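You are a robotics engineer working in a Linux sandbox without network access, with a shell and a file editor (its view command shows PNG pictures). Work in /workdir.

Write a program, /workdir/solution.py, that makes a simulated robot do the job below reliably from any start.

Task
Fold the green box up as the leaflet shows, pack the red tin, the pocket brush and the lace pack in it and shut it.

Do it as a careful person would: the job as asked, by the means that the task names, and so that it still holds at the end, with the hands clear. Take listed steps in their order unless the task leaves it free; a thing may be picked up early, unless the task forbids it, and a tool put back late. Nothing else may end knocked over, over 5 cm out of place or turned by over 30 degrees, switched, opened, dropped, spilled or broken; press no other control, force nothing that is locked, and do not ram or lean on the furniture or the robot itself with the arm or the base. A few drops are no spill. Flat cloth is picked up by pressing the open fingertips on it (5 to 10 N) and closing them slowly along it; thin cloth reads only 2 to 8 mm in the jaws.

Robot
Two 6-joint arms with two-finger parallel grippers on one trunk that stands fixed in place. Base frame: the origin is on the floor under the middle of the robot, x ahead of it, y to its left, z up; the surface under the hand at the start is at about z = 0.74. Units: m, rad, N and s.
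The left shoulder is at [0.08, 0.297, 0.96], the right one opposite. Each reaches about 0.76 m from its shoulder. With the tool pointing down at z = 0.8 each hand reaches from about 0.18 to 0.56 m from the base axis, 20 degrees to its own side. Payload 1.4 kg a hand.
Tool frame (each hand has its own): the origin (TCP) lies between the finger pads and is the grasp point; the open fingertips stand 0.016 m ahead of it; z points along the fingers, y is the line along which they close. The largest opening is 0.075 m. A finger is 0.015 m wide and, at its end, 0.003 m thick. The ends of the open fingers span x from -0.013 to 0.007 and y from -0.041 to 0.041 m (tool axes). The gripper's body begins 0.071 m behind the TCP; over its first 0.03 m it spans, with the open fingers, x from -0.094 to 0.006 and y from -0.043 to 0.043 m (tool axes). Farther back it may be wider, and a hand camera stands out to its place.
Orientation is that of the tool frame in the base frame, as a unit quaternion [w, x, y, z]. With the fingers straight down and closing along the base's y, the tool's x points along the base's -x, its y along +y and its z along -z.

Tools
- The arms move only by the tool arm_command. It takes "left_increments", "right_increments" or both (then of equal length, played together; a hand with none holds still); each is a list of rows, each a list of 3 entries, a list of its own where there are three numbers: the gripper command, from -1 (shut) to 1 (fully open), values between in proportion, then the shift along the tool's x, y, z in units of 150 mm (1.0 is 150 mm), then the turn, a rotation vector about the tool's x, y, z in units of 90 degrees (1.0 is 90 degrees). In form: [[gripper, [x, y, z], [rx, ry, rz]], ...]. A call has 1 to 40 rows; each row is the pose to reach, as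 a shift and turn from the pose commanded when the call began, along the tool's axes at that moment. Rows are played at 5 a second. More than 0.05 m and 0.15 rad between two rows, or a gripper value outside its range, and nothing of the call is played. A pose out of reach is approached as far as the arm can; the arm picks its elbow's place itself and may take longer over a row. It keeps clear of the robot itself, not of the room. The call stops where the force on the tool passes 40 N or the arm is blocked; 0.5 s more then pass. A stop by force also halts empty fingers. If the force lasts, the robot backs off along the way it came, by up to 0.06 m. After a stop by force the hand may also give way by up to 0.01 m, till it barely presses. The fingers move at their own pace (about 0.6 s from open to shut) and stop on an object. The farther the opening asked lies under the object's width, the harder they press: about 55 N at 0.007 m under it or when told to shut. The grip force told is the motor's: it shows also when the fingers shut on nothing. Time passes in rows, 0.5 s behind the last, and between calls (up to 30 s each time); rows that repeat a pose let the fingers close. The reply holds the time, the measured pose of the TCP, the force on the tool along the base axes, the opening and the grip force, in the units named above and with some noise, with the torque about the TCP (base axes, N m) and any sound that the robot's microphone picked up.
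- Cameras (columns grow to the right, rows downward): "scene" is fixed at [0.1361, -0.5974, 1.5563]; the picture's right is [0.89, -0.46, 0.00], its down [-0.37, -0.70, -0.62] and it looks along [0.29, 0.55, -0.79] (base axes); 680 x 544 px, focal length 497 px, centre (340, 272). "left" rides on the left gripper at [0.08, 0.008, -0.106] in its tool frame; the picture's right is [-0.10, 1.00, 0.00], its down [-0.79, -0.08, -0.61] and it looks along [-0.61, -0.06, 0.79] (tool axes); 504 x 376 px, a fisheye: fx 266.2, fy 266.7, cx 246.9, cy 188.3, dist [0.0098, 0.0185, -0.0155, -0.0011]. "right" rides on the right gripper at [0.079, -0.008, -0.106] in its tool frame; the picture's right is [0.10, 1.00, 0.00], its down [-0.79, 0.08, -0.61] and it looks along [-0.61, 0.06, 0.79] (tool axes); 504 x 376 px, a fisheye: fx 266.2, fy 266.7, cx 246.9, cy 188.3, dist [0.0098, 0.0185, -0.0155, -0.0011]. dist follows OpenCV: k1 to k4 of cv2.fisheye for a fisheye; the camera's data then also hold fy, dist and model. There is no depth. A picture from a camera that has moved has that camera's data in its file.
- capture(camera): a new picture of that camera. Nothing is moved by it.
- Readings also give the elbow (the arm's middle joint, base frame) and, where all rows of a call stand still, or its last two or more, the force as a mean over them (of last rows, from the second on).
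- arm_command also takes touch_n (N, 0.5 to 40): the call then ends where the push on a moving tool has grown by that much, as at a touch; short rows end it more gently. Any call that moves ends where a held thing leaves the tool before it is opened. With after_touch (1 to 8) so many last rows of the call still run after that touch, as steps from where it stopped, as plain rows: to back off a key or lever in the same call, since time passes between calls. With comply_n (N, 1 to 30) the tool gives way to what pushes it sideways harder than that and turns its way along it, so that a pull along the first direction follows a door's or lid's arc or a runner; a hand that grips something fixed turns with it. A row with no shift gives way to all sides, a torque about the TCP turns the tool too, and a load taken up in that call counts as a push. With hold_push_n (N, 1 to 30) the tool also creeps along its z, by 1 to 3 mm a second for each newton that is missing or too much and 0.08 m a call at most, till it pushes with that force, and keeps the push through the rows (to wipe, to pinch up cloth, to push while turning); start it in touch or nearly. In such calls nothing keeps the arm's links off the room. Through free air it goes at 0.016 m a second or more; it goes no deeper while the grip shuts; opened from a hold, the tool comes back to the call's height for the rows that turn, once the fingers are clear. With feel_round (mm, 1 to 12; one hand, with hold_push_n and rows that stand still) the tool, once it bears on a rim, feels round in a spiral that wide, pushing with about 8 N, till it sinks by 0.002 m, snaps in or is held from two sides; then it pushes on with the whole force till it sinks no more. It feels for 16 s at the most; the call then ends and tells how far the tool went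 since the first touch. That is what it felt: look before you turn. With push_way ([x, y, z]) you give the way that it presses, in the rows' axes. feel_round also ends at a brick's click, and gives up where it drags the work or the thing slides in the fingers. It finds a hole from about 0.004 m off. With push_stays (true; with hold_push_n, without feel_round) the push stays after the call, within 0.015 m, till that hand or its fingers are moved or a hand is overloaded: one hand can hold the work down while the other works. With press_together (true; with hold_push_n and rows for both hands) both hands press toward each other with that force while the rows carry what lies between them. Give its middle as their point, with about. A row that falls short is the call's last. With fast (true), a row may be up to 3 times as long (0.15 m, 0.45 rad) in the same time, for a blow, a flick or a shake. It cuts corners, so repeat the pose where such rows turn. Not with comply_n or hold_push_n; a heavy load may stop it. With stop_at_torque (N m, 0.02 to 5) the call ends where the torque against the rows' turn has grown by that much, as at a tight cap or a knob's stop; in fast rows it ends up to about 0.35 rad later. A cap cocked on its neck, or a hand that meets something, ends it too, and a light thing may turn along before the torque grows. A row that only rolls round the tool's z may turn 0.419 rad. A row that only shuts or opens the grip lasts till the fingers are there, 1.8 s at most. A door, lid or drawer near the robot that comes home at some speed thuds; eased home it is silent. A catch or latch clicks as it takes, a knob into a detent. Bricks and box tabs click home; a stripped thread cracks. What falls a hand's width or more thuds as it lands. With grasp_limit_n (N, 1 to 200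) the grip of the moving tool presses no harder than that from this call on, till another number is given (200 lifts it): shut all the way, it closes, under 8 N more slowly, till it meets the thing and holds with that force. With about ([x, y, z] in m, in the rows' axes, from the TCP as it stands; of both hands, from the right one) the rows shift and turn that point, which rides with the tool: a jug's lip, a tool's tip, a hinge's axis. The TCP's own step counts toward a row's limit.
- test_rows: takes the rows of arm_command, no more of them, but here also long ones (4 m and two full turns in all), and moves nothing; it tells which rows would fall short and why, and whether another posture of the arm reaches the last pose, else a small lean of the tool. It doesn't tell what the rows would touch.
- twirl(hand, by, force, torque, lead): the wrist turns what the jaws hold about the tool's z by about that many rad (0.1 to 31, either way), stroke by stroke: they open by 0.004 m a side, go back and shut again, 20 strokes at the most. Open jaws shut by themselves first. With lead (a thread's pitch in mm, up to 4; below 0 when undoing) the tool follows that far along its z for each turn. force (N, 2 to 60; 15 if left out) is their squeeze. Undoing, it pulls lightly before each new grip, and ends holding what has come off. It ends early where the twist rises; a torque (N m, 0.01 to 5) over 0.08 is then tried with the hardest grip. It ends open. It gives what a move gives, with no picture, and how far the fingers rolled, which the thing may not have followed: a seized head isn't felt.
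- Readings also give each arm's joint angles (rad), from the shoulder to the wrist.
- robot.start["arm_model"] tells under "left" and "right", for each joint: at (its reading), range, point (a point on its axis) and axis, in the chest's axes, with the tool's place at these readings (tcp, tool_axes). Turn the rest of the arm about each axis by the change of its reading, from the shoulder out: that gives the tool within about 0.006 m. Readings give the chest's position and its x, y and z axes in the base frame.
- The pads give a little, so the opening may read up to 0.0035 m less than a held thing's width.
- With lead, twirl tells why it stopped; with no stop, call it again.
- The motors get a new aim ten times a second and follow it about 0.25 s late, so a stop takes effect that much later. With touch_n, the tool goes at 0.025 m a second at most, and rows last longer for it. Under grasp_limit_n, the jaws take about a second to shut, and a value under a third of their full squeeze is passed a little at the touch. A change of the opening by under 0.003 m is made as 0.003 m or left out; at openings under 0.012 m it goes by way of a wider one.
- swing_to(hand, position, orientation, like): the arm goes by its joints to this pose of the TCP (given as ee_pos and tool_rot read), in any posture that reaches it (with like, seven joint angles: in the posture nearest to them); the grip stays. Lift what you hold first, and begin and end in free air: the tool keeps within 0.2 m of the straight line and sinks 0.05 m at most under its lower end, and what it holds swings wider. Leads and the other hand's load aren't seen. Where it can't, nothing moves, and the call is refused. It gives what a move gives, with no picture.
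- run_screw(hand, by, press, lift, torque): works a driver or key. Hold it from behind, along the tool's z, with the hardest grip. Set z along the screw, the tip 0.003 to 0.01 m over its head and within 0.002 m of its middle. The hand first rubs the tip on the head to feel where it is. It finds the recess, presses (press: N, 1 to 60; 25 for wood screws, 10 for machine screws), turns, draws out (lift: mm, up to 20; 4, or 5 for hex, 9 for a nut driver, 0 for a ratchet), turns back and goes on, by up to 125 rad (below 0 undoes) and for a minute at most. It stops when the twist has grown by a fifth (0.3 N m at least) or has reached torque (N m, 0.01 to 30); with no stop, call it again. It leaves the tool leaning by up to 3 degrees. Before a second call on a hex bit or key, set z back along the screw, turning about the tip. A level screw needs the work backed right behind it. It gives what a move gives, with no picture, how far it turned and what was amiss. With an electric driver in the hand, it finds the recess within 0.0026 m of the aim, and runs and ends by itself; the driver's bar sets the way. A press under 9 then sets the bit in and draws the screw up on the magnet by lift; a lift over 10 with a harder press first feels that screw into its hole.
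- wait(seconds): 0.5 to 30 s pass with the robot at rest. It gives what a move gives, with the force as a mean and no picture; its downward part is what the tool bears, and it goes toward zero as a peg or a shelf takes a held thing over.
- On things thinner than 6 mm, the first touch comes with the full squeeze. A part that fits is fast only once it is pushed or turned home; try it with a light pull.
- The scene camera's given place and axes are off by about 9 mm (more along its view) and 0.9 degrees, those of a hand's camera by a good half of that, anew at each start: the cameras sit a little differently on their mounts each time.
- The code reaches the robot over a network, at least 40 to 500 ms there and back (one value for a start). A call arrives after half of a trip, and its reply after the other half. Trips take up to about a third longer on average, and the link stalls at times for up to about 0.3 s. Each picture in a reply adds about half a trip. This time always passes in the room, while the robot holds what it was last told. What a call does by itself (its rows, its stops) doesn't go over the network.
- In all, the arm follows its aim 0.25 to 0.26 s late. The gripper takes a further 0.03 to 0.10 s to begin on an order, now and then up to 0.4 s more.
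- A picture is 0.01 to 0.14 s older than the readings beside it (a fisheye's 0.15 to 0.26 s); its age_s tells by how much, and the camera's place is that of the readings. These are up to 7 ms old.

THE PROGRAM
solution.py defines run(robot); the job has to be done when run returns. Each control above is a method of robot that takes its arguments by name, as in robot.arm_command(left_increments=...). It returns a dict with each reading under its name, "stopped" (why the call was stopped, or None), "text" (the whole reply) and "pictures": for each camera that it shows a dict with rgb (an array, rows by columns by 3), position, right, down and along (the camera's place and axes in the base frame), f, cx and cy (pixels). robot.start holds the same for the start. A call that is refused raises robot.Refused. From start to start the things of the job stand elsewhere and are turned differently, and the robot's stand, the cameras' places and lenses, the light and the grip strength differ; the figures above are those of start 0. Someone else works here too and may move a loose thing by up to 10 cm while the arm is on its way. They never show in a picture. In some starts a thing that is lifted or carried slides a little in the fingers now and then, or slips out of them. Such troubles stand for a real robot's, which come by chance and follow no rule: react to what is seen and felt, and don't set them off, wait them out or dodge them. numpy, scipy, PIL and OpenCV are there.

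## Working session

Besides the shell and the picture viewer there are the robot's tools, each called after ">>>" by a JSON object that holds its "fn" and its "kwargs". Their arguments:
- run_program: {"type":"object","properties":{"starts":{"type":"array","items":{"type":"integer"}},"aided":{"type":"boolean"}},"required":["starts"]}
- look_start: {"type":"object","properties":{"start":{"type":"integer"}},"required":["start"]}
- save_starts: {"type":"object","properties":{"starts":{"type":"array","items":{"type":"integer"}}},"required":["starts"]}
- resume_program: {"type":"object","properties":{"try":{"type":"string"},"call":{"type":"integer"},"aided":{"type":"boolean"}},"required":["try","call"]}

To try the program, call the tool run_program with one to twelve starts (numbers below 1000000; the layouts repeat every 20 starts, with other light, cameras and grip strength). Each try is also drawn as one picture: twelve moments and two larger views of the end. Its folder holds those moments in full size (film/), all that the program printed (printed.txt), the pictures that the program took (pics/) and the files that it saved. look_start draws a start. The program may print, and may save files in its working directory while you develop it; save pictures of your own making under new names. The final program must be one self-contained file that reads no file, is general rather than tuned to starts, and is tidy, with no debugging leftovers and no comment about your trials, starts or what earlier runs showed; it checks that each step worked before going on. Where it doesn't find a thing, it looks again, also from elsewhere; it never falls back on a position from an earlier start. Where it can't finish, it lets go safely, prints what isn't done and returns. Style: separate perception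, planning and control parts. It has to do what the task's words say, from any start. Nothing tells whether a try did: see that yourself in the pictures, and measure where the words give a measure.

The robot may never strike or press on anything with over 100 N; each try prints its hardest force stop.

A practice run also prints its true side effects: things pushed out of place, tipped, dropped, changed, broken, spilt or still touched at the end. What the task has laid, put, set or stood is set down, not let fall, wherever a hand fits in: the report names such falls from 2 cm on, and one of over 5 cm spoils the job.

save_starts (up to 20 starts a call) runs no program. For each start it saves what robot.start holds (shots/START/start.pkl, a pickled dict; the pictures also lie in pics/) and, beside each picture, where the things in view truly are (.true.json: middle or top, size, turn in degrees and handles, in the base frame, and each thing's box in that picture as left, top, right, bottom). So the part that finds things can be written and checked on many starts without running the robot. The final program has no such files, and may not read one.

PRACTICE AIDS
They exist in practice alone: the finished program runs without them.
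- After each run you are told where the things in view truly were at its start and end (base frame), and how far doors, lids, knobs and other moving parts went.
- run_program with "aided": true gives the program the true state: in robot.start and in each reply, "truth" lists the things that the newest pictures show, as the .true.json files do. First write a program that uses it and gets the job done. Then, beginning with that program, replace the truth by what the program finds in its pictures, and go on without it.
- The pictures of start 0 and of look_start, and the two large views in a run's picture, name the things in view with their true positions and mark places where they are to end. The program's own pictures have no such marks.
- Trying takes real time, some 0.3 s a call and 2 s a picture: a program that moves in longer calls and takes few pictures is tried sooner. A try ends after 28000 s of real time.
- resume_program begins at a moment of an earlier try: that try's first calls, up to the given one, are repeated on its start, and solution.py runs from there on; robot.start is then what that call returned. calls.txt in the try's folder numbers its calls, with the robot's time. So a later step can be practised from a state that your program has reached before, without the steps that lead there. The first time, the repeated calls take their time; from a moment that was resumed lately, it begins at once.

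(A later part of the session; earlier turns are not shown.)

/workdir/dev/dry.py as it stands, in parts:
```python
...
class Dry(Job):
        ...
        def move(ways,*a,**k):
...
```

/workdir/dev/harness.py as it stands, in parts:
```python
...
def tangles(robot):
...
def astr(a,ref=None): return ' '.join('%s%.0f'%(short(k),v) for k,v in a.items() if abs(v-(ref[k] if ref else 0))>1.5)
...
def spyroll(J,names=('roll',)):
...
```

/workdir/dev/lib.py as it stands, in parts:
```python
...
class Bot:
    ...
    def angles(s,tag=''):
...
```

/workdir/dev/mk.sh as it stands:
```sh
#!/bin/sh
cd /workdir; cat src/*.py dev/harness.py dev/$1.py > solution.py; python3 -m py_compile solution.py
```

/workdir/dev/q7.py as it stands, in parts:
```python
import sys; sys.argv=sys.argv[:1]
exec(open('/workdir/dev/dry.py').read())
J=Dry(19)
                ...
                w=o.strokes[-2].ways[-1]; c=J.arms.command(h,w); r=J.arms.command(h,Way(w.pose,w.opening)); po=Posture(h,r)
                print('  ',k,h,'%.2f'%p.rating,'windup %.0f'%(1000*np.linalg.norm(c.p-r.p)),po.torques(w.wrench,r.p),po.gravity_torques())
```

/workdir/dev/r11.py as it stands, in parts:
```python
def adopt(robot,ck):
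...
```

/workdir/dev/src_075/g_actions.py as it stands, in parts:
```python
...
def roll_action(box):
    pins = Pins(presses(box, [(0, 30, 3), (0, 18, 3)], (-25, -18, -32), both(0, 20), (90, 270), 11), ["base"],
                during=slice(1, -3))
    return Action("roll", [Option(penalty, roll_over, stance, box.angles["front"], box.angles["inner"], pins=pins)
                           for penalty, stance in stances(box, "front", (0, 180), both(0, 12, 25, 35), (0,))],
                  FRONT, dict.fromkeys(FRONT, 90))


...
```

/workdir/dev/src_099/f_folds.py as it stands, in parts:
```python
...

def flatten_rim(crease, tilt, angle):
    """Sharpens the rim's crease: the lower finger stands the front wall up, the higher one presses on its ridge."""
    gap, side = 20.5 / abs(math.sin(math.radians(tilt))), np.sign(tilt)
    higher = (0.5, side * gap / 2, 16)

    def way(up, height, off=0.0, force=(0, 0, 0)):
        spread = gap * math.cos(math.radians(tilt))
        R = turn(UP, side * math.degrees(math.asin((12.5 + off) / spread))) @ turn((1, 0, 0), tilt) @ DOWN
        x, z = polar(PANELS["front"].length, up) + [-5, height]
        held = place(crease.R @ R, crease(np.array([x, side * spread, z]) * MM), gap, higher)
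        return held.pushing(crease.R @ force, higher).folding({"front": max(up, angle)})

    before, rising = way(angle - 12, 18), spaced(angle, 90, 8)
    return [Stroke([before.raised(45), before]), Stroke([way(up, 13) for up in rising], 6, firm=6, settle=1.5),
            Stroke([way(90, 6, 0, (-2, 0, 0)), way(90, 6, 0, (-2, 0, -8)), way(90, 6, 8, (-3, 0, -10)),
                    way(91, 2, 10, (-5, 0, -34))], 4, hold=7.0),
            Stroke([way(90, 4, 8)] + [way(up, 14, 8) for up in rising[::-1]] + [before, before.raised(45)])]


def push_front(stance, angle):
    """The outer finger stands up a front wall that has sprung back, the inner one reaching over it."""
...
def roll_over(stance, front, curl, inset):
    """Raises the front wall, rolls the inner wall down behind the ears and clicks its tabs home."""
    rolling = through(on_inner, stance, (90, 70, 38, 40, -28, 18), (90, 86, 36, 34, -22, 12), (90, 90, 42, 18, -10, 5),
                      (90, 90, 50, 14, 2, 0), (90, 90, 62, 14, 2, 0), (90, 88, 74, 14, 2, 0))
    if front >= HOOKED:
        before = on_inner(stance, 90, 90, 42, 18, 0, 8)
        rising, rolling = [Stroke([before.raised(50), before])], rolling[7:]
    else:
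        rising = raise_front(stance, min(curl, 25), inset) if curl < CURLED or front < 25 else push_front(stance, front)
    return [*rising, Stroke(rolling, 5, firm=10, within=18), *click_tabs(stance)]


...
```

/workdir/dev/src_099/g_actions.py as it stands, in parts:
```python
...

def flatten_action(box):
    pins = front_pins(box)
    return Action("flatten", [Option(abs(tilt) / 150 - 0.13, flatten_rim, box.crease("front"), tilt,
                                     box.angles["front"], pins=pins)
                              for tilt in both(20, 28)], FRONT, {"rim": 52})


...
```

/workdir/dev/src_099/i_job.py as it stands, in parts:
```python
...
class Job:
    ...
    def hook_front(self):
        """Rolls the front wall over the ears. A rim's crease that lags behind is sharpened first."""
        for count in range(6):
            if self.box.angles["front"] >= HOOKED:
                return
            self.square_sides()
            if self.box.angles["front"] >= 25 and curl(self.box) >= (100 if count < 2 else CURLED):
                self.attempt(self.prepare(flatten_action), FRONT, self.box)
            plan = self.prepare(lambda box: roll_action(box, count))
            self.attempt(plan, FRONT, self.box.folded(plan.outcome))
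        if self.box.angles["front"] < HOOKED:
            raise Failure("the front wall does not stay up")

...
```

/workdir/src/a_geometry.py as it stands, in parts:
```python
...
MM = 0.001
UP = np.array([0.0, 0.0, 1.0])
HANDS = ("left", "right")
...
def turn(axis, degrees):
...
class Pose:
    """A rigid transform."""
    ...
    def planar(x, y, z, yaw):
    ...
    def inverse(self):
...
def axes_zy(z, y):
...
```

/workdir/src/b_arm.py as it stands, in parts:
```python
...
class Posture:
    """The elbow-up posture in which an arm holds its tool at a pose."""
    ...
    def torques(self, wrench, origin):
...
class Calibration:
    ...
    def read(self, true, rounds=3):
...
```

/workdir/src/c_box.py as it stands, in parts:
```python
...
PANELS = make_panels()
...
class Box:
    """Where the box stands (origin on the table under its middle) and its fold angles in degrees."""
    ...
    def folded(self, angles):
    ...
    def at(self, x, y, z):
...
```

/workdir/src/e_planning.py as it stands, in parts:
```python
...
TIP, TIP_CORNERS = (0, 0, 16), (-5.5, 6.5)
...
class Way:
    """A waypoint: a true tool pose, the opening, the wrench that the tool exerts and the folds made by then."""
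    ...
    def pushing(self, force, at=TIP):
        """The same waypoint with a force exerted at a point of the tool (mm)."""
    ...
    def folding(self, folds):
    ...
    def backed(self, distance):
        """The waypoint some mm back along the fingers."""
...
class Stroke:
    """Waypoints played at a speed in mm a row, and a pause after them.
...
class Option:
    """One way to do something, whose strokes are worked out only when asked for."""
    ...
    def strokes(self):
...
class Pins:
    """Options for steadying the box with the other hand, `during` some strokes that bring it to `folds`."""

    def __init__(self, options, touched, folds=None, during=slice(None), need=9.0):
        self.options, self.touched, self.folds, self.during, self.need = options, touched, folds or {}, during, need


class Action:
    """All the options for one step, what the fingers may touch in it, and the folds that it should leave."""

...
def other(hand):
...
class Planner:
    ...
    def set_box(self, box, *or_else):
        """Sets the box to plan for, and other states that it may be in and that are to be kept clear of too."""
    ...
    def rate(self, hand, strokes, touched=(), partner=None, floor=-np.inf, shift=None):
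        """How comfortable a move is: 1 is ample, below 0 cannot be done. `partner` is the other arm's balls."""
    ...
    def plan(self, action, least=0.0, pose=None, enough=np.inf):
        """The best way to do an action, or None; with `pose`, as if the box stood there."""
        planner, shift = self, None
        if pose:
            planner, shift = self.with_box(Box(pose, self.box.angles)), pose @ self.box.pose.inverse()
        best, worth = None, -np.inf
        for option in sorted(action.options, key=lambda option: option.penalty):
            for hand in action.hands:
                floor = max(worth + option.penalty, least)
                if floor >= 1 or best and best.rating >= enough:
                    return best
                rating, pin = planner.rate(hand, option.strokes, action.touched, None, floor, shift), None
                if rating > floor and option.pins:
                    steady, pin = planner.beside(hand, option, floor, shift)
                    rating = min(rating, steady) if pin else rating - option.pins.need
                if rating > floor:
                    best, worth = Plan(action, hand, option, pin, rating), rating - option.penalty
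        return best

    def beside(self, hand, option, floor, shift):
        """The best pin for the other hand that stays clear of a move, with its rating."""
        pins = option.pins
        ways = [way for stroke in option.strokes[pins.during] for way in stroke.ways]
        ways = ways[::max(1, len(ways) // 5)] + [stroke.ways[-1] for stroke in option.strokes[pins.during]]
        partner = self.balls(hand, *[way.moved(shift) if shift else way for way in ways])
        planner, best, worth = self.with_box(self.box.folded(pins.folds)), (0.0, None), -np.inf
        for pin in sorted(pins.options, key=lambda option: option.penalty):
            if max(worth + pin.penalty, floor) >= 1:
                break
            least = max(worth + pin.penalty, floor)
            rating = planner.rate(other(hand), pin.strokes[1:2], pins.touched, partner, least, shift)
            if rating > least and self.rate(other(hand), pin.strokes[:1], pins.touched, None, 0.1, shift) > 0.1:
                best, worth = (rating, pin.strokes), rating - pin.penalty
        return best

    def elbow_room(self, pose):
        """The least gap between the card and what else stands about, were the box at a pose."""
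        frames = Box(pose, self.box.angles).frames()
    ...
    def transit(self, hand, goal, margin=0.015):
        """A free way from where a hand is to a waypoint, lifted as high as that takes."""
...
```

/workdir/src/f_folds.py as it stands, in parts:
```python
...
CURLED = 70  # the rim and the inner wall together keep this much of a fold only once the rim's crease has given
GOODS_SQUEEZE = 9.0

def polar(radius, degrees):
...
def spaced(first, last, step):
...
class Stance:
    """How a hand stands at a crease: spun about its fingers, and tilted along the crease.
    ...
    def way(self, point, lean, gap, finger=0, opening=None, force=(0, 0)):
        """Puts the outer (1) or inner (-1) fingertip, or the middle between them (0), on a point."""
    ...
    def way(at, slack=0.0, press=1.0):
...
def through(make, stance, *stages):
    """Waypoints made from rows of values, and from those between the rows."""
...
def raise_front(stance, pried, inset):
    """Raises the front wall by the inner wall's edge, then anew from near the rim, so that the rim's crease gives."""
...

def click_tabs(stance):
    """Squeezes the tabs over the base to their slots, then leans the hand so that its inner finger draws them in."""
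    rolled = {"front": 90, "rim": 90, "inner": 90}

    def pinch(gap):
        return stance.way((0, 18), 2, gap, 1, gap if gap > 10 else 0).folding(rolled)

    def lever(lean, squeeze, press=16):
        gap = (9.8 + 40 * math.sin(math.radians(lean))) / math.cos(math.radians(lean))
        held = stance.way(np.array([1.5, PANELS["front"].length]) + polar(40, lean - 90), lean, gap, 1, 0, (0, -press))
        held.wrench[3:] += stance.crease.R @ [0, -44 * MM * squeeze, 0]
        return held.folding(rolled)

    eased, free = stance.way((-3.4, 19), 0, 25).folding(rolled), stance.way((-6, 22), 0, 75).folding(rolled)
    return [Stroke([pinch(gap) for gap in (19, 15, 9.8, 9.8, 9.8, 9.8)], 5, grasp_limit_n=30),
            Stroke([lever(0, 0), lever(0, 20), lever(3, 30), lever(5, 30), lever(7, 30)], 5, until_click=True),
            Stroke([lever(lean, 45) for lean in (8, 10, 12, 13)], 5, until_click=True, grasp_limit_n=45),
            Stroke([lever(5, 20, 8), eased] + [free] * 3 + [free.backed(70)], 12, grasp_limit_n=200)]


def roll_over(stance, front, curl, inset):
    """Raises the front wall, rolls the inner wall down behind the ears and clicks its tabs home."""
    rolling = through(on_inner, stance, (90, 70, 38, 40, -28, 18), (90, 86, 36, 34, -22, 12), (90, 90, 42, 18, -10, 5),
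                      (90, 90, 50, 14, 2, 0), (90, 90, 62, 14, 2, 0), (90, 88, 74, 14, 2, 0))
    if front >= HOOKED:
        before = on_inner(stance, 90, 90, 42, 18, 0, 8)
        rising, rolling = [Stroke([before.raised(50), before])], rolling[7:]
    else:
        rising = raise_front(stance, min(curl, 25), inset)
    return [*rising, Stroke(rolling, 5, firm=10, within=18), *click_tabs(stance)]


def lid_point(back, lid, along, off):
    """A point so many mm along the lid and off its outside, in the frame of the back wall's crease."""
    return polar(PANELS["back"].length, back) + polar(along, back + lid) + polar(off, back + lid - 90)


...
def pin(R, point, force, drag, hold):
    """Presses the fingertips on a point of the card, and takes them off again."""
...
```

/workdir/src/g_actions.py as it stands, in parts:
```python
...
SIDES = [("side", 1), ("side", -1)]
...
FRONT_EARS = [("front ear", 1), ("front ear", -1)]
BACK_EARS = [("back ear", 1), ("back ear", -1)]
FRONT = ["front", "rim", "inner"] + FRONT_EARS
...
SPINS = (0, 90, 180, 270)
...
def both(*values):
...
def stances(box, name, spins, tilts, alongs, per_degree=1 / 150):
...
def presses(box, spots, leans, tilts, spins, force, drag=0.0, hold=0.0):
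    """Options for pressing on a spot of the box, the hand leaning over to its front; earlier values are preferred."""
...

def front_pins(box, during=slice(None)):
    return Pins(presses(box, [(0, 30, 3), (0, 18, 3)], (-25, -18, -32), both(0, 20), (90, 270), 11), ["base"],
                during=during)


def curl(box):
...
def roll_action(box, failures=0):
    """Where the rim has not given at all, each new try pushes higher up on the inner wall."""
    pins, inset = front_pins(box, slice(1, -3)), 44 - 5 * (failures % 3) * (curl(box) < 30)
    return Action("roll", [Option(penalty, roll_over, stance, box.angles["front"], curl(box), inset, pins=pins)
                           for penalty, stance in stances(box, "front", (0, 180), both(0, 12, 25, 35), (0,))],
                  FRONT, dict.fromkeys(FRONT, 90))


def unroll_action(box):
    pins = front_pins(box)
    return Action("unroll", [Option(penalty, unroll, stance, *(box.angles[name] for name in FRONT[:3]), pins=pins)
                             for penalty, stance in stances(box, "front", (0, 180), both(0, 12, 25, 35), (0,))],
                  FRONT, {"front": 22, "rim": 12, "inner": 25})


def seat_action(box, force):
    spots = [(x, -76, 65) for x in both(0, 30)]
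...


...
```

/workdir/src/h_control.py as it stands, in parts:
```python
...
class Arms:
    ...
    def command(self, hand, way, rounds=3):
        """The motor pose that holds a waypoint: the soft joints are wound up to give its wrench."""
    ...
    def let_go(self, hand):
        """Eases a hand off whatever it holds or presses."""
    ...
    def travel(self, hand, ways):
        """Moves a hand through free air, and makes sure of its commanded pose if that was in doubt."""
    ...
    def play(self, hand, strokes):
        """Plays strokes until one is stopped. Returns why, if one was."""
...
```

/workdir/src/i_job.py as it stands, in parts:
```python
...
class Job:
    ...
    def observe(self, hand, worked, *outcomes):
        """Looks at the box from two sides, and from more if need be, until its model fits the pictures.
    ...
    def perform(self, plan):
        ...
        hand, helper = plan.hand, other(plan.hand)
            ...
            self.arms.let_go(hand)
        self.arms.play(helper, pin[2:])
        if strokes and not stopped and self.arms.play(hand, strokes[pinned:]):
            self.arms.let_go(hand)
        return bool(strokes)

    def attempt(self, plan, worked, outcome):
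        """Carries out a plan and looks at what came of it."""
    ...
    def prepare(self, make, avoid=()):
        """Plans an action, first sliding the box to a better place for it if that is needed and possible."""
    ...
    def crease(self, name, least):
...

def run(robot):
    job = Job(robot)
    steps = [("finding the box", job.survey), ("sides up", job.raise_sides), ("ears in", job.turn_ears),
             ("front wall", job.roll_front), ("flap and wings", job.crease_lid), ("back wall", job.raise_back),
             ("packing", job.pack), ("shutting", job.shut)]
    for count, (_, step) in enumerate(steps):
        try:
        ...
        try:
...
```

```bash
cd /workdir && cp dev/src_099/*.py src/ && grep -n "need" src/e_planning.py src/g_actions.py src/i_job.py | grep -v "if need\|needed" ; python3 - <<'E'
p='src/f_folds.py'; s=open(p).read()
a=s.index('def flatten_rim'); b=s.index('def click_tabs')
s=s[:a]+s[b:]
s=s.replace("rising = raise_front(stance, min(curl, 25), inset) if curl < CURLED or front < 25 else push_front(stance, front)","rising = raise_front(stance, min(curl, 25), inset)")
s=s.replace('''def lid_point(''','''def roll_again(stance, front):
    """The outer finger stands up a front wall that has sprung back curled; the inner one closes the inner wall on it."""
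    def behind(up, off=0.0):
        tip = polar(PANELS["front"].length, up) - polar(11, max(up, 60)) + polar(2 + off, up - 90)
        return stance.way(tip, -30, 70, 1)

    rolling = through(on_inner, stance, (90, 55, 80, 14, -2, -2), (90, 65, 84, 14, 2, -2), (90, 75, 88, 14, 2, -1))
    return [Stroke([behind(front, 12).backed(35), behind(front, 12)]),
            Stroke([behind(up) for up in spaced(front, 90, 10)], 6, firm=6),
            Stroke([stance.way((1.5, 48), lean, gap, 1) for lean, gap in ((-25, 52), (-12, 44), (-4, 42))], 5, firm=6),
            Stroke(rolling + [pinch(stance, 13)], 5, firm=10, within=18), *click_tabs(stance, ())]


def lid_point(''',1)
s=s.replace('''def click_tabs(stance):
    """Squeezes the tabs over the base to their slots, then leans the hand so that its inner finger draws them in."""
    rolled = {"front": 90, "rim": 90, "inner": 90}

    def pinch(gap):
        return stance.way((0, 18), 2, gap, 1, gap if gap > 10 else 0).folding(rolled)

''','''def pinch(stance, gap):
    return stance.way((0, 18), 2, gap, 1, gap if gap > 10 else 0).folding(ROLLED)


def click_tabs(stance, closing):
    """Squeezes the tabs over the base to their slots, then leans the hand so that its inner finger draws them in."""
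''').replace('folding(rolled)','folding(ROLLED)').replace('[pinch(gap) for gap in (19, 15, 9.8, 9.8, 9.8, 9.8)]','[pinch(stance, gap) for gap in closing + (9.8,) * 4]').replace('*click_tabs(stance)]','*click_tabs(stance, (19, 15))]')
s=s.replace('GOODS_SQUEEZE = 9.0','ROLLED = {"front": 90, "rim": 90, "inner": 90}\nGOODS_SQUEEZE = 9.0')
open(p,'w').write(s)

p='src/e_planning.py'; s=open(p).read()
s=s.replace('''    """Options for steadying the box with the other hand, `during` some strokes that bring it to `folds`."""

    def __init__(self, options, touched, folds=None, during=slice(None), need=9.0):
        self.options, self.touched, self.folds, self.during, self.need = options, touched, folds or {}, during, need
''','''    """Options for steadying the box with the other hand, `during` some strokes that bring it to `folds`.

    That hand may `then` go on to other pins.
    """

    def __init__(self, options, touched, folds=None, during=slice(None), then=None):
        self.options, self.touched, self.folds, self.during, self.then = options, touched, folds or {}, during, then
''')
s=s.replace('''planner.beside(hand, option, floor, shift)
                    rating = min(rating, steady) if pin else rating - option.pins.need
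''','''planner.beside(hand, option.strokes, option.pins, floor, shift)
                    rating = min(rating, steady)
''')
s=s.replace('''    def beside(self, hand, option, floor, shift):
        """The best pin for the other hand that stays clear of a move, with its rating."""
        pins = option.pins
        ways = [way for stroke in option.strokes[pins.during] for way in stroke.ways]
        ways = ways[::max(1, len(ways) // 5)] + [stroke.ways[-1] for stroke in option.strokes[pins.during]]
''','''    def beside(self, hand, strokes, pins, floor, shift):
        """The rating and the strokes of the best pin for the other hand that stays clear of a move."""
        ways = [way for stroke in strokes[pins.during] for way in stroke.ways]
        ways = ways[::max(1, len(ways) // 5)] + [stroke.ways[-1] for stroke in strokes[pins.during]]
''').replace('(0.0, None), -np.inf','(-np.inf, []), -np.inf')
s=s.replace('''                best, worth = (rating, pin.strokes), rating - pin.penalty
''','''                best, worth = (rating, pin.strokes), rating - pin.penalty
        if best[1] and pins.then:
            rating, later = self.beside(hand, strokes, pins.then, floor, shift)
            return min(best[0], rating), best[1] + later
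''')
open(p,'w').write(s)

p='src/g_actions.py'; s=open(p).read()
s=s.replace('''def front_pins(box, during=slice(None)):
    return Pins(presses(box, [(0, 30, 3), (0, 18, 3)], (-25, -18, -32), both(0, 20), (90, 270), 11), ["base"],
                during=during)''','''def front_pins(box, during, then=None):
    return Pins(presses(box, [(0, 30, 3), (0, 18, 3)], (-25, -18, -32), both(0, 20), (90, 270), 11), ["base"],
                during=during, then=then)''')
a=s.index('def flatten_action'); b=s.index('def seat_action')
s=s[:a]+'''def reroll_action(box):
    """In a wall that has sprung back, the rim's crease lags behind; so the other hand presses the rim down."""
    spots = {side: [(side * x, -76, 67) for x in (55, 70)] for side in (1, -1)}
    pins = {side: front_pins(box, slice(1, -4), Pins(presses(box, spots[side], (-30, -45, -60, 45), both(0, 25), SPINS,
                                                             24, hold=5.0), FRONT, ROLLED, slice(-4, -3)))
            for side in spots}
    return Action("reroll", [Option(penalty - 0.3, roll_again, stance, box.angles["front"], pins=pins[-side])
                             for side in spots for penalty, stance in
                             stances(box, "front", (0, 180), both(12, 25, 35), (side * 20, side * 45))],
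                  FRONT, dict.fromkeys(FRONT, 90))


'''+s[b:]
open(p,'w').write(s)

p='src/i_job.py'; s=open(p).read()
s=s.replace('''            if self.box.angles["front"] >= 25 and curl(self.box) >= (100 if count < 2 else CURLED):
                self.attempt(self.prepare(flatten_action), FRONT, self.box)
            plan = self.prepare(lambda box: roll_action(box, count))
''','''            curled = self.box.angles["front"] >= 25 and curl(self.box) >= CURLED
            plan = self.prepare(reroll_action if curled else lambda box: roll_action(box, count))
''').replace(" A rim's crease that lags behind is sharpened first.","").replace('"""Rolls the front wall over the ears."""','"""Rolls the front wall over the ears until it stays there."""')
s=s.replace('''        self.arms.play(helper, pin[2:])
        if strokes and not stopped and self.arms.play(hand, strokes[pinned:]):
            self.arms.let_go(hand)
        return bool(strokes)
''','''        self.arms.play(helper, pin[2:3])
        if strokes and not stopped and self.finish(hand, strokes[pinned:], pin[3:]):
            self.arms.let_go(hand)
        return bool(strokes)

    def finish(self, hand, strokes, pin):
        """Plays a plan's last strokes, the first of them under a second pin if there is one."""
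        if pin:
            self.arms.travel(other(hand), self.planner.transit(other(hand), pin[0].ways[0]))
        stopped = self.arms.play(other(hand), pin[:2]) or self.arms.play(hand, strokes[:1])
        self.arms.play(other(hand), pin[2:])
        return stopped or self.arms.play(hand, strokes[1:])
''')
open(p,'w').write(s)
s=open('dev/r11.py').read()
s=s[:s.index('def run(')]+'''
def run(robot):
    J=adopt(robot,'138[12].'); print(astr(tangles(J.robot))); J.observe('left',FRONT,J.box); spyroll(J,('reroll',))
    t=time.time(); plan=J.prepare(reroll_action); print('plan',time.time()-t)
    J.attempt(plan, FRONT, J.box.folded(dict.fromkeys(FRONT, 90))); print('END',astr(tangles(J.robot)),J.arms.clicks)
'''
open('dev/r16.py','w').write(s)
E
cat > dev/q8.py <<'E'
import sys; sys.argv=sys.argv[:1]
exec(open('/workdir/dev/dry.py').read())
J=Dry(19)
ang=dict.fromkeys(SIDES+FRONT_EARS+BACK_EARS,90)|{'front':52,'rim':35,'inner':75}
for pose in [(0.435,-.105,147),(0.37,-0.08,170),(0.377,-0.044,161),(0.379,-0.184,7),(0.37,0.08,10),(0.367,-0.139,194),(0.372,-.154,179),(0.368,-.117,186)]:
    box=Box(Pose.planar(pose[0],pose[1],.74,pose[2])).folded(ang); P=J.planner; P.set_box(box); t=time.time()
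    if pose[2]<90: sl=P.slabs; P.slabs={}
    A=reroll_action(box); p=P.plan(A,0.05); 
    if p:
        h=other(p.hand); w=p.pin[4].ways[-1]; c=J.arms.command(h,w); r=J.arms.command(h,Way(w.pose,w.opening)); po=Posture(h,r)
        q=[k for k in p.option.pins.then.options if 'strokes' in k.__dict__ and k.strokes[1] is p.pin[4]][0]
        print(pose,p.hand,'%.2f %.2f'%(p.rating,p.option.penalty),A.options.index(p.option),box.pose.inverse()(p.strokes[-4].ways[0].pose.p)*1000,q.arguments,'windup %.0f'%(1000*np.linalg.norm(c.p-r.p)),po.torques(w.wrench,r.p),'%.1fs'%(time.time()-t))
    else: print(pose,None,'%.1fs'%(time.time()-t))
    if pose[2]<90: P.slabs=sl
E
python3 dev/q8.py
```

```text
src/e_planning.py:76:    def __init__(self, options, touched, folds=None, during=slice(None), need=9.0):
src/e_planning.py:77:        self.options, self.touched, self.folds, self.during, self.need = options, touched, folds or {}, during, need
src/e_planning.py:223:                    rating = min(rating, steady) if pin else rating - option.pins.need
(0.435, -0.105, 147) left 0.87 -0.08 6 [ 20.9 -76.   36.6] ((-70, -76, 67), -45, -25, 0) windup 136 [ 0.  11.8  6.4  0.6  2.7 -0.3] 1.0s
(0.37, -0.08, 170) left 0.87 -0.08 6 [ 20.9 -76.   36.6] ((-70, -76, 67), -45, -25, 0) windup 115 [ 0.  10.8  5.4 -0.5  2.8 -0.3] 1.4s
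(0.377, -0.044, 161) left 0.34 -0.17 2 [ 17.  -76.   36.3] ((-70, -76, 67), -45, -25, 90) windup 142 [ 0.  11.2  5.3 -0.5  3.7 -0.8] 1.0s
(0.379, -0.184, 7) right 0.53 -0.11 37 [-42.  -76.   36.3] ((70, -76, 67), -60, 0, 270) windup 251 [ 0.  15.6  9.4  3.7 -1.9  0.9] 1.6s
(0.37, 0.08, 10) right 0.87 -0.08 40 [-20.9 -76.   36.6] ((70, -76, 67), -45, 25, 0) windup 115 [ 0.  10.8  5.4 -0.5 -2.8  0.3] 1.4s
(0.367, -0.139, 194) left 0.14 -0.11 3 [ 42.  -76.   36.3] ((-55, -76, 67), -60, 0, 90) windup 118 [ 0.   9.   3.9 -1.   3.8 -0.9] 2.2s
(0.372, -0.154, 179) left 0.64 -0.11 3 [ 42.  -76.   36.3] ((-70, -76, 67), -60, 0, 90) windup 122 [ 0.   9.4  4.6  0.1  3.8 -0.9] 1.0s
(0.368, -0.117, 186) left 0.64 -0.11 3 [ 42.  -76.   36.3] ((-70, -76, 67), -60, 0, 90) windup 127 [ 0.   9.8  4.8  0.   3.8 -0.9] 1.5s
```

```bash
cd /workdir && sh dev/mk.sh r16
```

```text
(no output)
```

>>> {"fn": "resume_program", "kwargs": {"try": "099_start219", "call": 587, "aided": true}}

```text
start 219: the program ran to its end; ended at 1641 s after 117 calls; force stops 0; side effects: none; picture: runs/109_start219/film.png
truly, at the start (base frame, m): green box middle [0.313, -0.161, 0.741], turned -167.0 degrees; red tin middle [0.386, 0.136, 0.757], turned 92.0 degrees; green box inside top [0.313, -0.163, 0.743], turned -167.0 degrees; pocket brush middle [0.301, 0.133, 0.758], turned 92.0 degrees; lace pack middle [0.221, 0.131, 0.756], turned 92.0 degrees; goods board middle [0.311, 0.134, 0.744], turned 92.0 degrees; green box front wall middle [0.289, -0.053, 0.741], turned to -0.0 degrees (shut 90.0, open 0.0); green box wall top middle [0.282, -0.021, 0.741], turned to -0.0 degrees (shut 90.0, open 0.0); green box inner wall middle [0.275, 0.01, 0.741], turned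 to -0.0 degrees (shut 90.0, open 0.0); green box left side middle [0.431, -0.135, 0.741], turned to 0.0 degrees (shut 90.0, open 0.0); green box right side middle [0.195, -0.187, 0.741], turned to -0.0 degrees (shut 90.0, open 0.0); green box left front ear middle [0.407, -0.03, 0.741], turned to -0.0 degrees (shut 90.0, open 0.0); green box right front ear middle [0.172, -0.082, 0.741], turned to -0.0 degrees (shut 90.0, open 0.0); green box back wall middle [0.337, -0.269, 0.741], turned to -0.0 degrees (shut 90.0, open 0.0); green box left back ear middle [0.454, -0.24, 0.741], turned to 0.0 degrees (shut 90.0, open 0.0); green box right back ear middle [0.219, -0.292, 0.741], turned to 0.0 degrees (shut 90.0, open 0.0)
truly, at the end (base frame, m): green box middle [0.43, -0.12, 0.742], turned 145.0 degrees; red tin middle [0.386, 0.136, 0.757], turned 92.0 degrees; green box inside top [0.429, -0.122, 0.743], turned 145.0 degrees; pocket brush middle [0.301, 0.133, 0.758], turned 92.0 degrees; green box inner wall middle [0.482, -0.046, 0.802], turned to 74.9 degrees (shut 90.0, open 0.0); green box wall top middle [0.497, -0.024, 0.791], turned to 36.3 degrees (shut 90.0, open 0.0); green box front wall middle [0.487, -0.038, 0.765], turned to 52.1 degrees (shut 90.0, open 0.0); green box left front ear middle [0.526, -0.091, 0.77], turned to 89.2 degrees (shut 90.0, open 0.0); green box right front ear middle [0.425, -0.019, 0.771], turned to 87.1 degrees (shut 90.0, open 0.0); green box left side middle [0.505, -0.172, 0.771], turned to 91.2 degrees (shut 90.0, open 0.0); green box right side middle [0.355, -0.068, 0.771], turned to 89.6 degrees (shut 90.0, open 0.0); green box left back ear middle [0.436, -0.22, 0.77], turned to 88.8 degrees (shut 90.0, open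 0.0); green box right back ear middle [0.334, -0.15, 0.771], turned to 88.2 degrees (shut 90.0, open 0.0); green box back wall middle [0.367, -0.211, 0.741], turned to -0.0 degrees (shut 90.0, open 0.0); leaflet middle [0.703, -0.18, 0.873], turned -98.0 degrees; goods board middle [0.311, 0.134, 0.744], turned 92.0 degrees
truly, parts that move: green box front wall turns from 90 (shut) to 0 (open) degrees: -0 at the start, -0 to 90.5 on the way, 52.1 at the end; green box wall top turns from 90 (shut) to 0 (open) degrees: -0 at the start, -0 to 66.2 on the way, 36.3 at the end; green box inner wall turns from 90 (shut) to 0 (open) degrees: -0 at the start, -0 to 121.4 on the way, 74.9 at the end; green box left side turns from 90 (shut) to 0 (open) degrees: 0 at the start, 0 to 91.4 on the way, 91.2 at the end; green box right side turns from 90 (shut) to 0 (open) degrees: -0 at the start, -0 to 89.7 on the way, 89.6 at the end; green box left front ear turns from 90 (shut) to 0 (open) degrees: -0 at the start, -0 to 90.2 on the way, 89.2 at the end; green box right front ear turns from 90 (shut) to 0 (open) degrees: -0 at the start, -0 to 90 on the way, 87.1 at the end; green box back wall turns from 90 (shut) to 0 (open) degrees: -0 at the start, -0.1 to 0.6 on the way, -0 at the end
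fr52 ri35 in75 s+90 fe+87 be+88 s-91 fe-89 be-89
plan 1.1356654167175293
END fr52 ri36 in75 s+90 fe+87 be+88 s-91 fe-89 be-89 0
```

```bash
cd /workdir && cp dev/solution_099.py solution.py; cat runs/109_start219/log.txt | sed -E 's/ +/ /g; s/\.( |\])/\1/g' | cut -c1-170
```

```text
581 t1489 o56 pry r r0.74 p0.39#18 ~1: fr54 ri26 in86 TRUE ri35 in75 | v5 0.85 at (435,-105,147) d [ 4 -3] 0.5
1 tip [-19 70] lag [2 5] g72 e [0 0] F5 fr52 ri36 in78 s+90 s-91 box [-0 -1] 0
2 tip [-30 71] lag [ 0 -2] g72 e [0 0] F8 fr52 ri36 in75 s+90 s-91 box [-0 -1] 0
3 tip [-36 73] lag [ 2 -5] g72 e [0 0] F6 fr55 ri36 in75 s+90 s-91 box [-0 -1] 0
4 tip [-42 77] lag [ 3 -4] g72 e [-0 1] F7 fr64 ri36 in75 s+90 s-91 box [-0 -1] 0
5 tip [-47 81] lag [ 4 -2] g72 e [-0 2] F2 fr71 ri36 in75 s+90 s-91 box [-0 -1] 0
6 tip [-55 83] lag [ 4 -1] g72 e [-1 2] F5 fr82 ri36 in75 s+90 s-91 box [-0 -1] 0
7 tip [-46 74] lag [-0 3] g52 e [-1 2] F7 fr89 ri36 in75 s+90 s-91 box [-0 -1] 0
8 tip [-41 63] lag [0 4] g44 e [-1 1] F3 fr88 ri36 in75 s+90 s-91 box [-0 -1] 0
9 tip [-40 56] lag [0 3] g41 e [-1 1] F2 fr88 ri36 in75 s+90 s-91 box [-0 -1] 0
10 tip [-35 44] lag [ 1 10] g35 e [-2 -0] F2 fr90 ri41 in88 s+90 s-91 box [-0 -1] 0
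11 tip [-33 36] lag [1 5] g32 e [-2 -2] F8 fr90 ri44 in98 s+90 s-91 box [-0 -1] 0
12 tip [-33 31] lag [-0 3] g32 e [-2 -3] F4 fr90 ri45 in100 s+90 s-91 box [-0 -1] 0
13 tip [-30 27] lag [-0 1] g29 e [-2 -3] F2 fr90 ri47 in104 s+90 s-91 box [-1 -1] 0
14 tip [-27 25] lag [-1 0] g27 e [-2 -3] F3 fr90 ri48 in107 s+90 s-91 box [-1 -1] 0
15 tip [-25 22] lag [-1 -1] g24 e [-2 -3] F3 fr90 ri49 in110 s+90 s-91 box [-1 -1] 0
16 tip [-22 20] lag [-1 -0] g22 e [-2 -3] F2 fr90 ri50 in114 s+90 s-91 box [-1 -1] 0
17 tip [-13 19] lag [0 0] g12 e [-1 -3] F6 fr90 ri54 in121 s+90 s-91 box [-1 -1] 0
18 tip [-11 20] lag [-1 1] g9 e [-2 -3] F1 fr90 ri59 in120 s+90 s-91 box [-1 3] 0
19 tip [-10 16] lag [-2 -4] g8 e [0 0] F15 fr90 ri60 in120 s+90 s-91 box [-1 3] 0
20 tip [-9 16] lag [-0 -4] g9 e [0 0] F16 fr90 ri60 in119 s+90 s-91 box [-1 3] 0
21 tip [-9 15] lag [-1 -4] g9 e [0 0] F14 fr90 ri61 in119 s+90 s-91 box [-1 3] 0
22 tip [-9 15] lag [-2 -3] g9 e [0 0] F14 fr90 ri61 in119 s+90 s-91 box [-1 3] 0
23 tip [-11 16] lag [-4 -3] g10 e [0 0] F15 fr90 ri61 in118 s+90 s-91 box [-1 3] 0
24 tip [-11 15] lag [-5 -3] g10 e [0 0] F18 fr90 ri61 in119 s+90 s-91 box [-1 3] 0
25 tip [-11 16] lag [-5 -2] g10 e [0 0] F14 fr90 ri62 in118 s+90 s-91 box [-0 2] 0
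26 tip [-12 17] lag [-6 -1] g11 e [0 0] F16 fr90 ri65 in115 s+90 s-91 box [-0 2] 1
27 tip [-12 15] lag [-6 -2] g12 e [0 0] F19 fr90 ri66 in114 s+90 s-91 box [-0 2] 0
28 tip [-43 87] lag [ 1 -6] g74 e [0 0] F2 fr52 ri36 in75 s+90 s-91 box [3 2] 0
671 t1640 o59 reroll l r0.45 p-0.11#3 pin ~0 ~1: ri32 in79 fe+90 | v5 0.89 at (432,-105,147) d [3 3] 0.3
```

```bash
cd /workdir && ls runs/109_start219/pics | grep png | tr '\n' ' '; tail -n 70 runs/109_start219/calls.txt | tr '\n' ';'
```

```text
649_right.png 651_scene.png 653_right.png 655_left.png 657_left.png 658_scene.png 664_left.png 665_scene.png 668_left.png 671_left.png 675_right.png 679_right.png 685_left.png 687_scene.png 689_scene.png 691_scene.png 693_scene.png 695_scene.png 697_scene.png 699_scene.png 701_scene.png 703_scene.png 705_scene.png 707_scene.png 709_scene.png 711_scene.png 713_scene.png 715_scene.png 717_scene.png 719_scene.png 726_scene.png 729_scene.png 731_scene.png 733_scene.png 735_scene.png 737_scene.png 739_scene.png 741_scene.png 743_scene.png 745_scene.png 747_scene.png 749_left.png 750_scene.png 754_left.png 755_scene.png 758_left.png 761_left.png 765_right.png 635 1520.0 s capture;636 1521.4 s arm_command;637 1521.6 s capture;638 1523.6 s arm_command;639 1523.9 s capture;640 1526.0 s arm_command;641 1526.3 s capture;642 1528.7 s arm_command;643 1529.0 s capture;644 1531.1 s arm_command;645 1531.4 s capture;646 1532.8 s arm_command;647 1533.1 s capture;648 1534.8 s arm_command;649 1535.1 s capture;650 1536.7 s arm_command;651 1537.0 s capture;652 1538.2 s arm_command;653 1538.5 s capture;654 1540.1 s arm_command;655 1540.5 s capture;656 1541.7 s arm_command;657 1542.0 s capture;658 1544.9 s arm_command;659 1550.6 s arm_command;660 1552.5 s arm_command;661 1559.9 s arm_command;662 1565.7 s wait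;663 1567.9 s arm_command;664 1568.2 s capture;665 1572.5 s arm_command;666 1576.5 s arm_command;667 1576.9 s capture;668 1578.9 s arm_command;669 1579.2 s capture;670 1580.8 s arm_command;671 1581.1 s capture;672 1582.4 s arm_command;673 1582.7 s capture;674 1584.6 s arm_command;675 1584.9 s capture;676 1586.7 s arm_command;677 1587.0 s capture;678 1588.4 s arm_command;679 1588.6 s capture;680 1590.0 s arm_command;681 1590.3 s capture;682 1591.6 s arm_command;683 1591.9 s capture;684 1596.3 s arm_command;685 1596.6 s capture;686 1598.0 s wait;687 1598.3 s capture;688 1598.8 s capture;689 1605.1 s arm_command;690 1608.2 s arm_command;691 1609.5 s wait;692 1609.8 s capture;693 1610.2 s capture;694 1615.4 s arm_command;695 1616.7 s wait;696 1617.0 s capture;697 1621.2 s arm_command;698 1622.5 s wait;699 1622.8 s capture;700 1629.2 s arm_command;701 1635.9 s arm_command;702 1637.2 s wait;703 1637.6 s capture;704 1640.5 s wait;
```

```bash
cd /workdir && python3 -c "
import cv2,numpy as np
a=[cv2.imread('runs/109_start219/pics/%d_scene.png'%k)[110:370,200:500] for k in (719,726)]
cv2.imwrite('/tmp/m.png',cv2.resize(np.hstack(a),None,fx=2.6,fy=2.6,interpolation=cv2.INTER_CUBIC))"
```

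```text
(no output)
```

View /tmp/m.png

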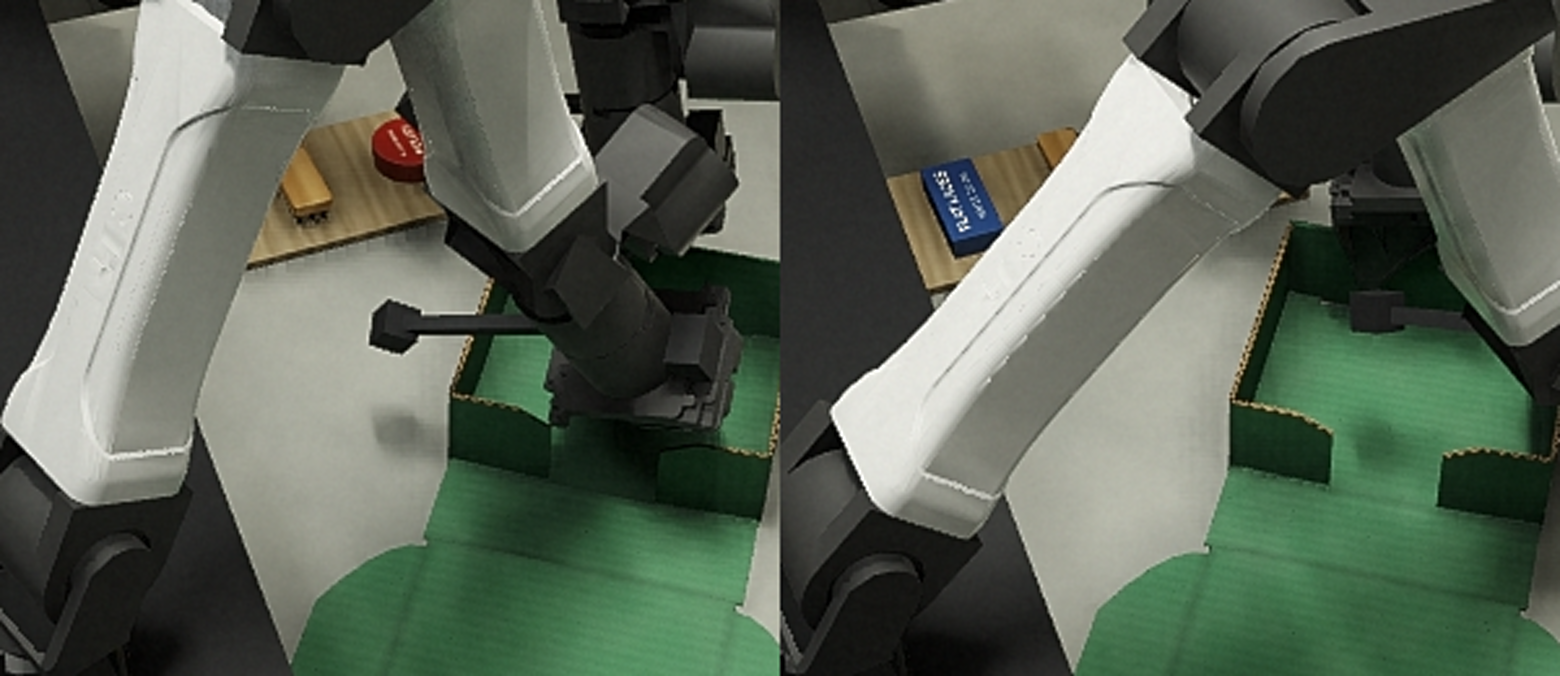

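```bash
cd /workdir && python3 - <<'E'
p='src/g_actions.py'; s=open(p).read()
a=s.index('def reroll_action'); b=s.index('def seat_action')
s=s[:a]+'''def rim_pins(box, side):
    """Options for pressing down one end of the rim, with the fingertips' edge level across it."""
    def make(x, swivel, tilt, spin):
        R = turn(UP, side * swivel) @ turn((0, 1, 0), side * tilt) @ axes_zy(-UP, (1, 0, 0)) @ turn(UP, spin)
        return pin(box.pose.R @ R, box.at(side * x, -75, 67), 23, 0, 5.0)

    choices = itertools.product((55, 70), (-25, 0, 20, 35, 50), (35, 50, 65), (0, 180))
    return Pins([Option(abs(swivel) / 100 + tilt / 400, make, x, swivel, tilt, spin)
                 for x, swivel, tilt, spin in choices], FRONT + SIDES, ROLLED, slice(-4, -3))


def reroll_action(box):
    """In a wall that has sprung back, the rim's crease lags behind; so the other hand presses the rim down."""
    pins = {side: front_pins(box, slice(1, -4), rim_pins(box, -side)) for side in (1, -1)}
    return Action("reroll", [Option(penalty - 0.3, roll_again, stance, box.angles["front"], pins=pins[side])
                             for side in pins for penalty, stance in
                             stances(box, "front", (0, 180), both(0, 12, 25, 35), (side * 25, side * 55))],
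                  FRONT + SIDES, dict.fromkeys(FRONT, 90))


'''+s[b:]
open(p,'w').write(s)
E
python3 dev/q8.py
```

```text
(0.435, -0.105, 147) None 1.1s
(0.37, -0.08, 170) None 2.0s
(0.377, -0.044, 161) None 1.7s
(0.379, -0.184, 7) None 2.3s
(0.37, 0.08, 10) None 1.9s
(0.367, -0.139, 194) None 2.3s
(0.372, -0.154, 179) None 1.2s
(0.368, -0.117, 186) None 2.0s
```

```bash
cd /workdir && cp dev/src_099/*.py src/ && python3 - <<'E'
p='src/f_folds.py'; s=open(p).read()
a=s.index('def flatten_rim'); b=s.index('def click_tabs')
s=s[:a]+s[b:]
s=s.replace("rising = raise_front(stance, min(curl, 25), inset) if curl < CURLED or front < 25 else push_front(stance, front)","rising = raise_front(stance, min(curl, 25), inset)")
s=s.replace('''def lid_point(''','''def roll_again(stance, front):
    """Stands up a front wall that has sprung back curled, takes it between the jaws and palms its rim down."""
    def behind(up, off=0.0):
        tip = polar(PANELS["front"].length, up) - polar(11, max(up, 60)) + polar(2 + off, up - 90)
        return stance.way(tip, -30, 70, 1).folding({"front": up})

    def astride(height, lean, gap, press=0.0):
        return stance.way((1.5, height), lean, gap, 1, gap * (gap > 10)).pushing(-UP * press, PALM).folding(ROLLED)

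    closing = [astride(*stage) for stage in ((48, -25, 52), (48, -12, 44), (43, -4, 42), (40, 0, 34), (40, 0, 22),
                                             (40, 0, 12))]
    free = stance.way((-6, 40), 0, 60).folding(ROLLED)
    return [Stroke([behind(front, 12).backed(35), behind(front, 12)]),
            Stroke([behind(up) for up in spaced(front, 90, 10)] + closing, 5, firm=6, within=18),
            Stroke([astride(40, 0, 12, 25)], 5, hold=5.0),
            Stroke([astride(40, 0, 9.8, 27)] * 6, 5, hold=3.0, grasp_limit_n=30),
            Stroke([astride(40, 0, 9.8, 4), free, free, free.backed(60)], 12, grasp_limit_n=200)]


def lid_point(''',1)
s=s.replace('''    rolled = {"front": 90, "rim": 90, "inner": 90}

''','').replace('folding(rolled)','folding(ROLLED)')
s=s.replace('GOODS_SQUEEZE = 9.0','ROLLED = {"front": 90, "rim": 90, "inner": 90}\nPALM = (-90, 0, -71)  # the edge of the gripper\'s body, in mm in the tool\'s frame\nGOODS_SQUEEZE = 9.0')
open(p,'w').write(s)

p='src/g_actions.py'; s=open(p).read()
s=s.replace('''def front_pins(box, during=slice(None)):''','def front_pins(box):').replace("during=during)","during=slice(1, -3))").replace('front_pins(box, slice(1, -3))','front_pins(box)')
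a=s.index('def flatten_action'); b=s.index('def seat_action')
s=s[:a]+'''def reroll_action(box):
    """The fingers stand at one end of the wall and the hand tilts towards the other."""
    pins = front_pins(box)
    grips = [Stance(box.crease("front", side * along), spin, side * tilt)
             for side, spin in ((1, 0), (-1, 180)) for tilt in (28, 31) for along in (55, 48, 65)]
    return Action("reroll", [Option(0.0, roll_again, stance, box.angles["front"], pins=pins) for stance in grips],
                  FRONT, dict.fromkeys(FRONT, 90))


'''+s[b:]
open(p,'w').write(s)

p='src/i_job.py'; s=open(p).read()
s=s.replace('''            if self.box.angles["front"] >= 25 and curl(self.box) >= (100 if count < 2 else CURLED):
                self.attempt(self.prepare(flatten_action), FRONT, self.box)
            plan = self.prepare(lambda box: roll_action(box, count))
''','''            curled = self.box.angles["front"] >= 25 and curl(self.box) >= CURLED
            plan = self.prepare(reroll_action if curled else lambda box: roll_action(box, count))
''').replace(" A rim's crease that lags behind is sharpened first.","").replace('"""Rolls the front wall over the ears."""','"""Rolls the front wall over the ears until it stays there."""')
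open(p,'w').write(s)
E
cat > dev/q8.py <<'E'
import sys; sys.argv=sys.argv[:1]
exec(open('/workdir/dev/dry.py').read())
J=Dry(19)
ang=dict.fromkeys(SIDES+FRONT_EARS+BACK_EARS,90)|{'front':52,'rim':35,'inner':75}
for pose in [(0.435,-.105,147),(0.37,-0.08,170),(0.377,-0.044,161),(0.379,-0.184,7),(0.37,0.08,10),(0.4,-0.05,20),(0.367,-0.139,194),(0.372,-.154,179),(0.368,-.117,186)]:
    box=Box(Pose.planar(pose[0],pose[1],.74,pose[2])).folded(ang); P=J.planner; P.set_box(box); t=time.time()
    if pose[2]<90: sl=P.slabs; P.slabs={}
    A=reroll_action(box); p=P.plan(A,0.05); 
    if p:
        h=p.hand; w=p.strokes[-2].ways[-1]; c=J.arms.command(h,w); r=J.arms.command(h,Way(w.pose,w.opening)); po=Posture(h,r)
        print(pose,p.hand,'%.2f'%(p.rating),A.options.index(p.option),box.pose.inverse()(w.pose(np.array([TIP,PALM])*MM)).ravel()*1000,'windup %.0f'%(1000*np.linalg.norm(c.p-r.p)),po.torques(w.wrench,r.p),'%.1fs'%(time.time()-t))
    else: print(pose,None,[(h,round(P.rate(h,o.strokes,FRONT),2)) for o in A.options[::6] for h in HANDS],[box.pose.inverse()(o.strokes[-2].ways[-1].pose(np.array([TIP,PALM])*MM)).ravel()*1000 for o in A.options[::6]])
    if pose[2]<90: P.slabs=sl
E
python3 dev/q8.py
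```

```text
(0.435, -0.105, 147) None [('left', -1.0), ('right', -1.0), ('left', -1.0), ('right', -1.0)] [array([ 59.9, -78.1,  44.1, -60.5, -78.1,  78.6]), array([-59.9, -78.1,  44.1,  60.5, -78.1,  78.6])]
(0.37, -0.08, 170) None [('left', -1.0), ('right', -1.0), ('left', -1.0), ('right', -0.55)] [array([ 59.9, -78.1,  44.1, -60.5, -78.1,  78.6]), array([-59.9, -78.1,  44.1,  60.5, -78.1,  78.6])]
(0.377, -0.044, 161) None [('left', -1.0), ('right', -1.0), ('left', -1.0), ('right', -1.0)] [array([ 59.9, -78.1,  44.1, -60.5, -78.1,  78.6]), array([-59.9, -78.1,  44.1,  60.5, -78.1,  78.6])]
(0.379, -0.184, 7) right 0.05 8 [-69.9 -78.1  44.1  50.5 -78.1  78.6] windup 53 [ 0.   9.8  4.4 -1.1  0.   0. ] 0.1s
(0.37, 0.08, 10) None [('left', -0.55), ('right', -1.0), ('left', -1.0), ('right', -1.0)] [array([ 59.9, -78.1,  44.1, -60.5, -78.1,  78.6]), array([-59.9, -78.1,  44.1,  60.5, -78.1,  78.6])]
(0.4, -0.05, 20) None [('left', -1.0), ('right', -1.0), ('left', -1.0), ('right', -1.0)] [array([ 59.9, -78.1,  44.1, -60.5, -78.1,  78.6]), array([-59.9, -78.1,  44.1,  60.5, -78.1,  78.6])]
(0.367, -0.139, 194) left 0.40 7 [-52.9 -78.1  44.1  67.5 -78.1  78.6] windup 103 [ 0.  11.4  6.1  0.4  0.1  0. ] 0.5s
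(0.372, -0.154, 179) None [('left', -1.0), ('right', -1.0), ('left', -0.81), ('right', -1.0)] [array([ 59.9, -78.1,  44.1, -60.5, -78.1,  78.6]), array([-59.9, -78.1,  44.1,  60.5, -78.1,  78.6])]
(0.368, -0.117, 186) None [('left', -1.0), ('right', -1.0), ('left', -0.34), ('right', -1.0)] [array([ 59.9, -78.1,  44.1, -60.5, -78.1,  78.6]), array([-59.9, -78.1,  44.1,  60.5, -78.1,  78.6])]
```

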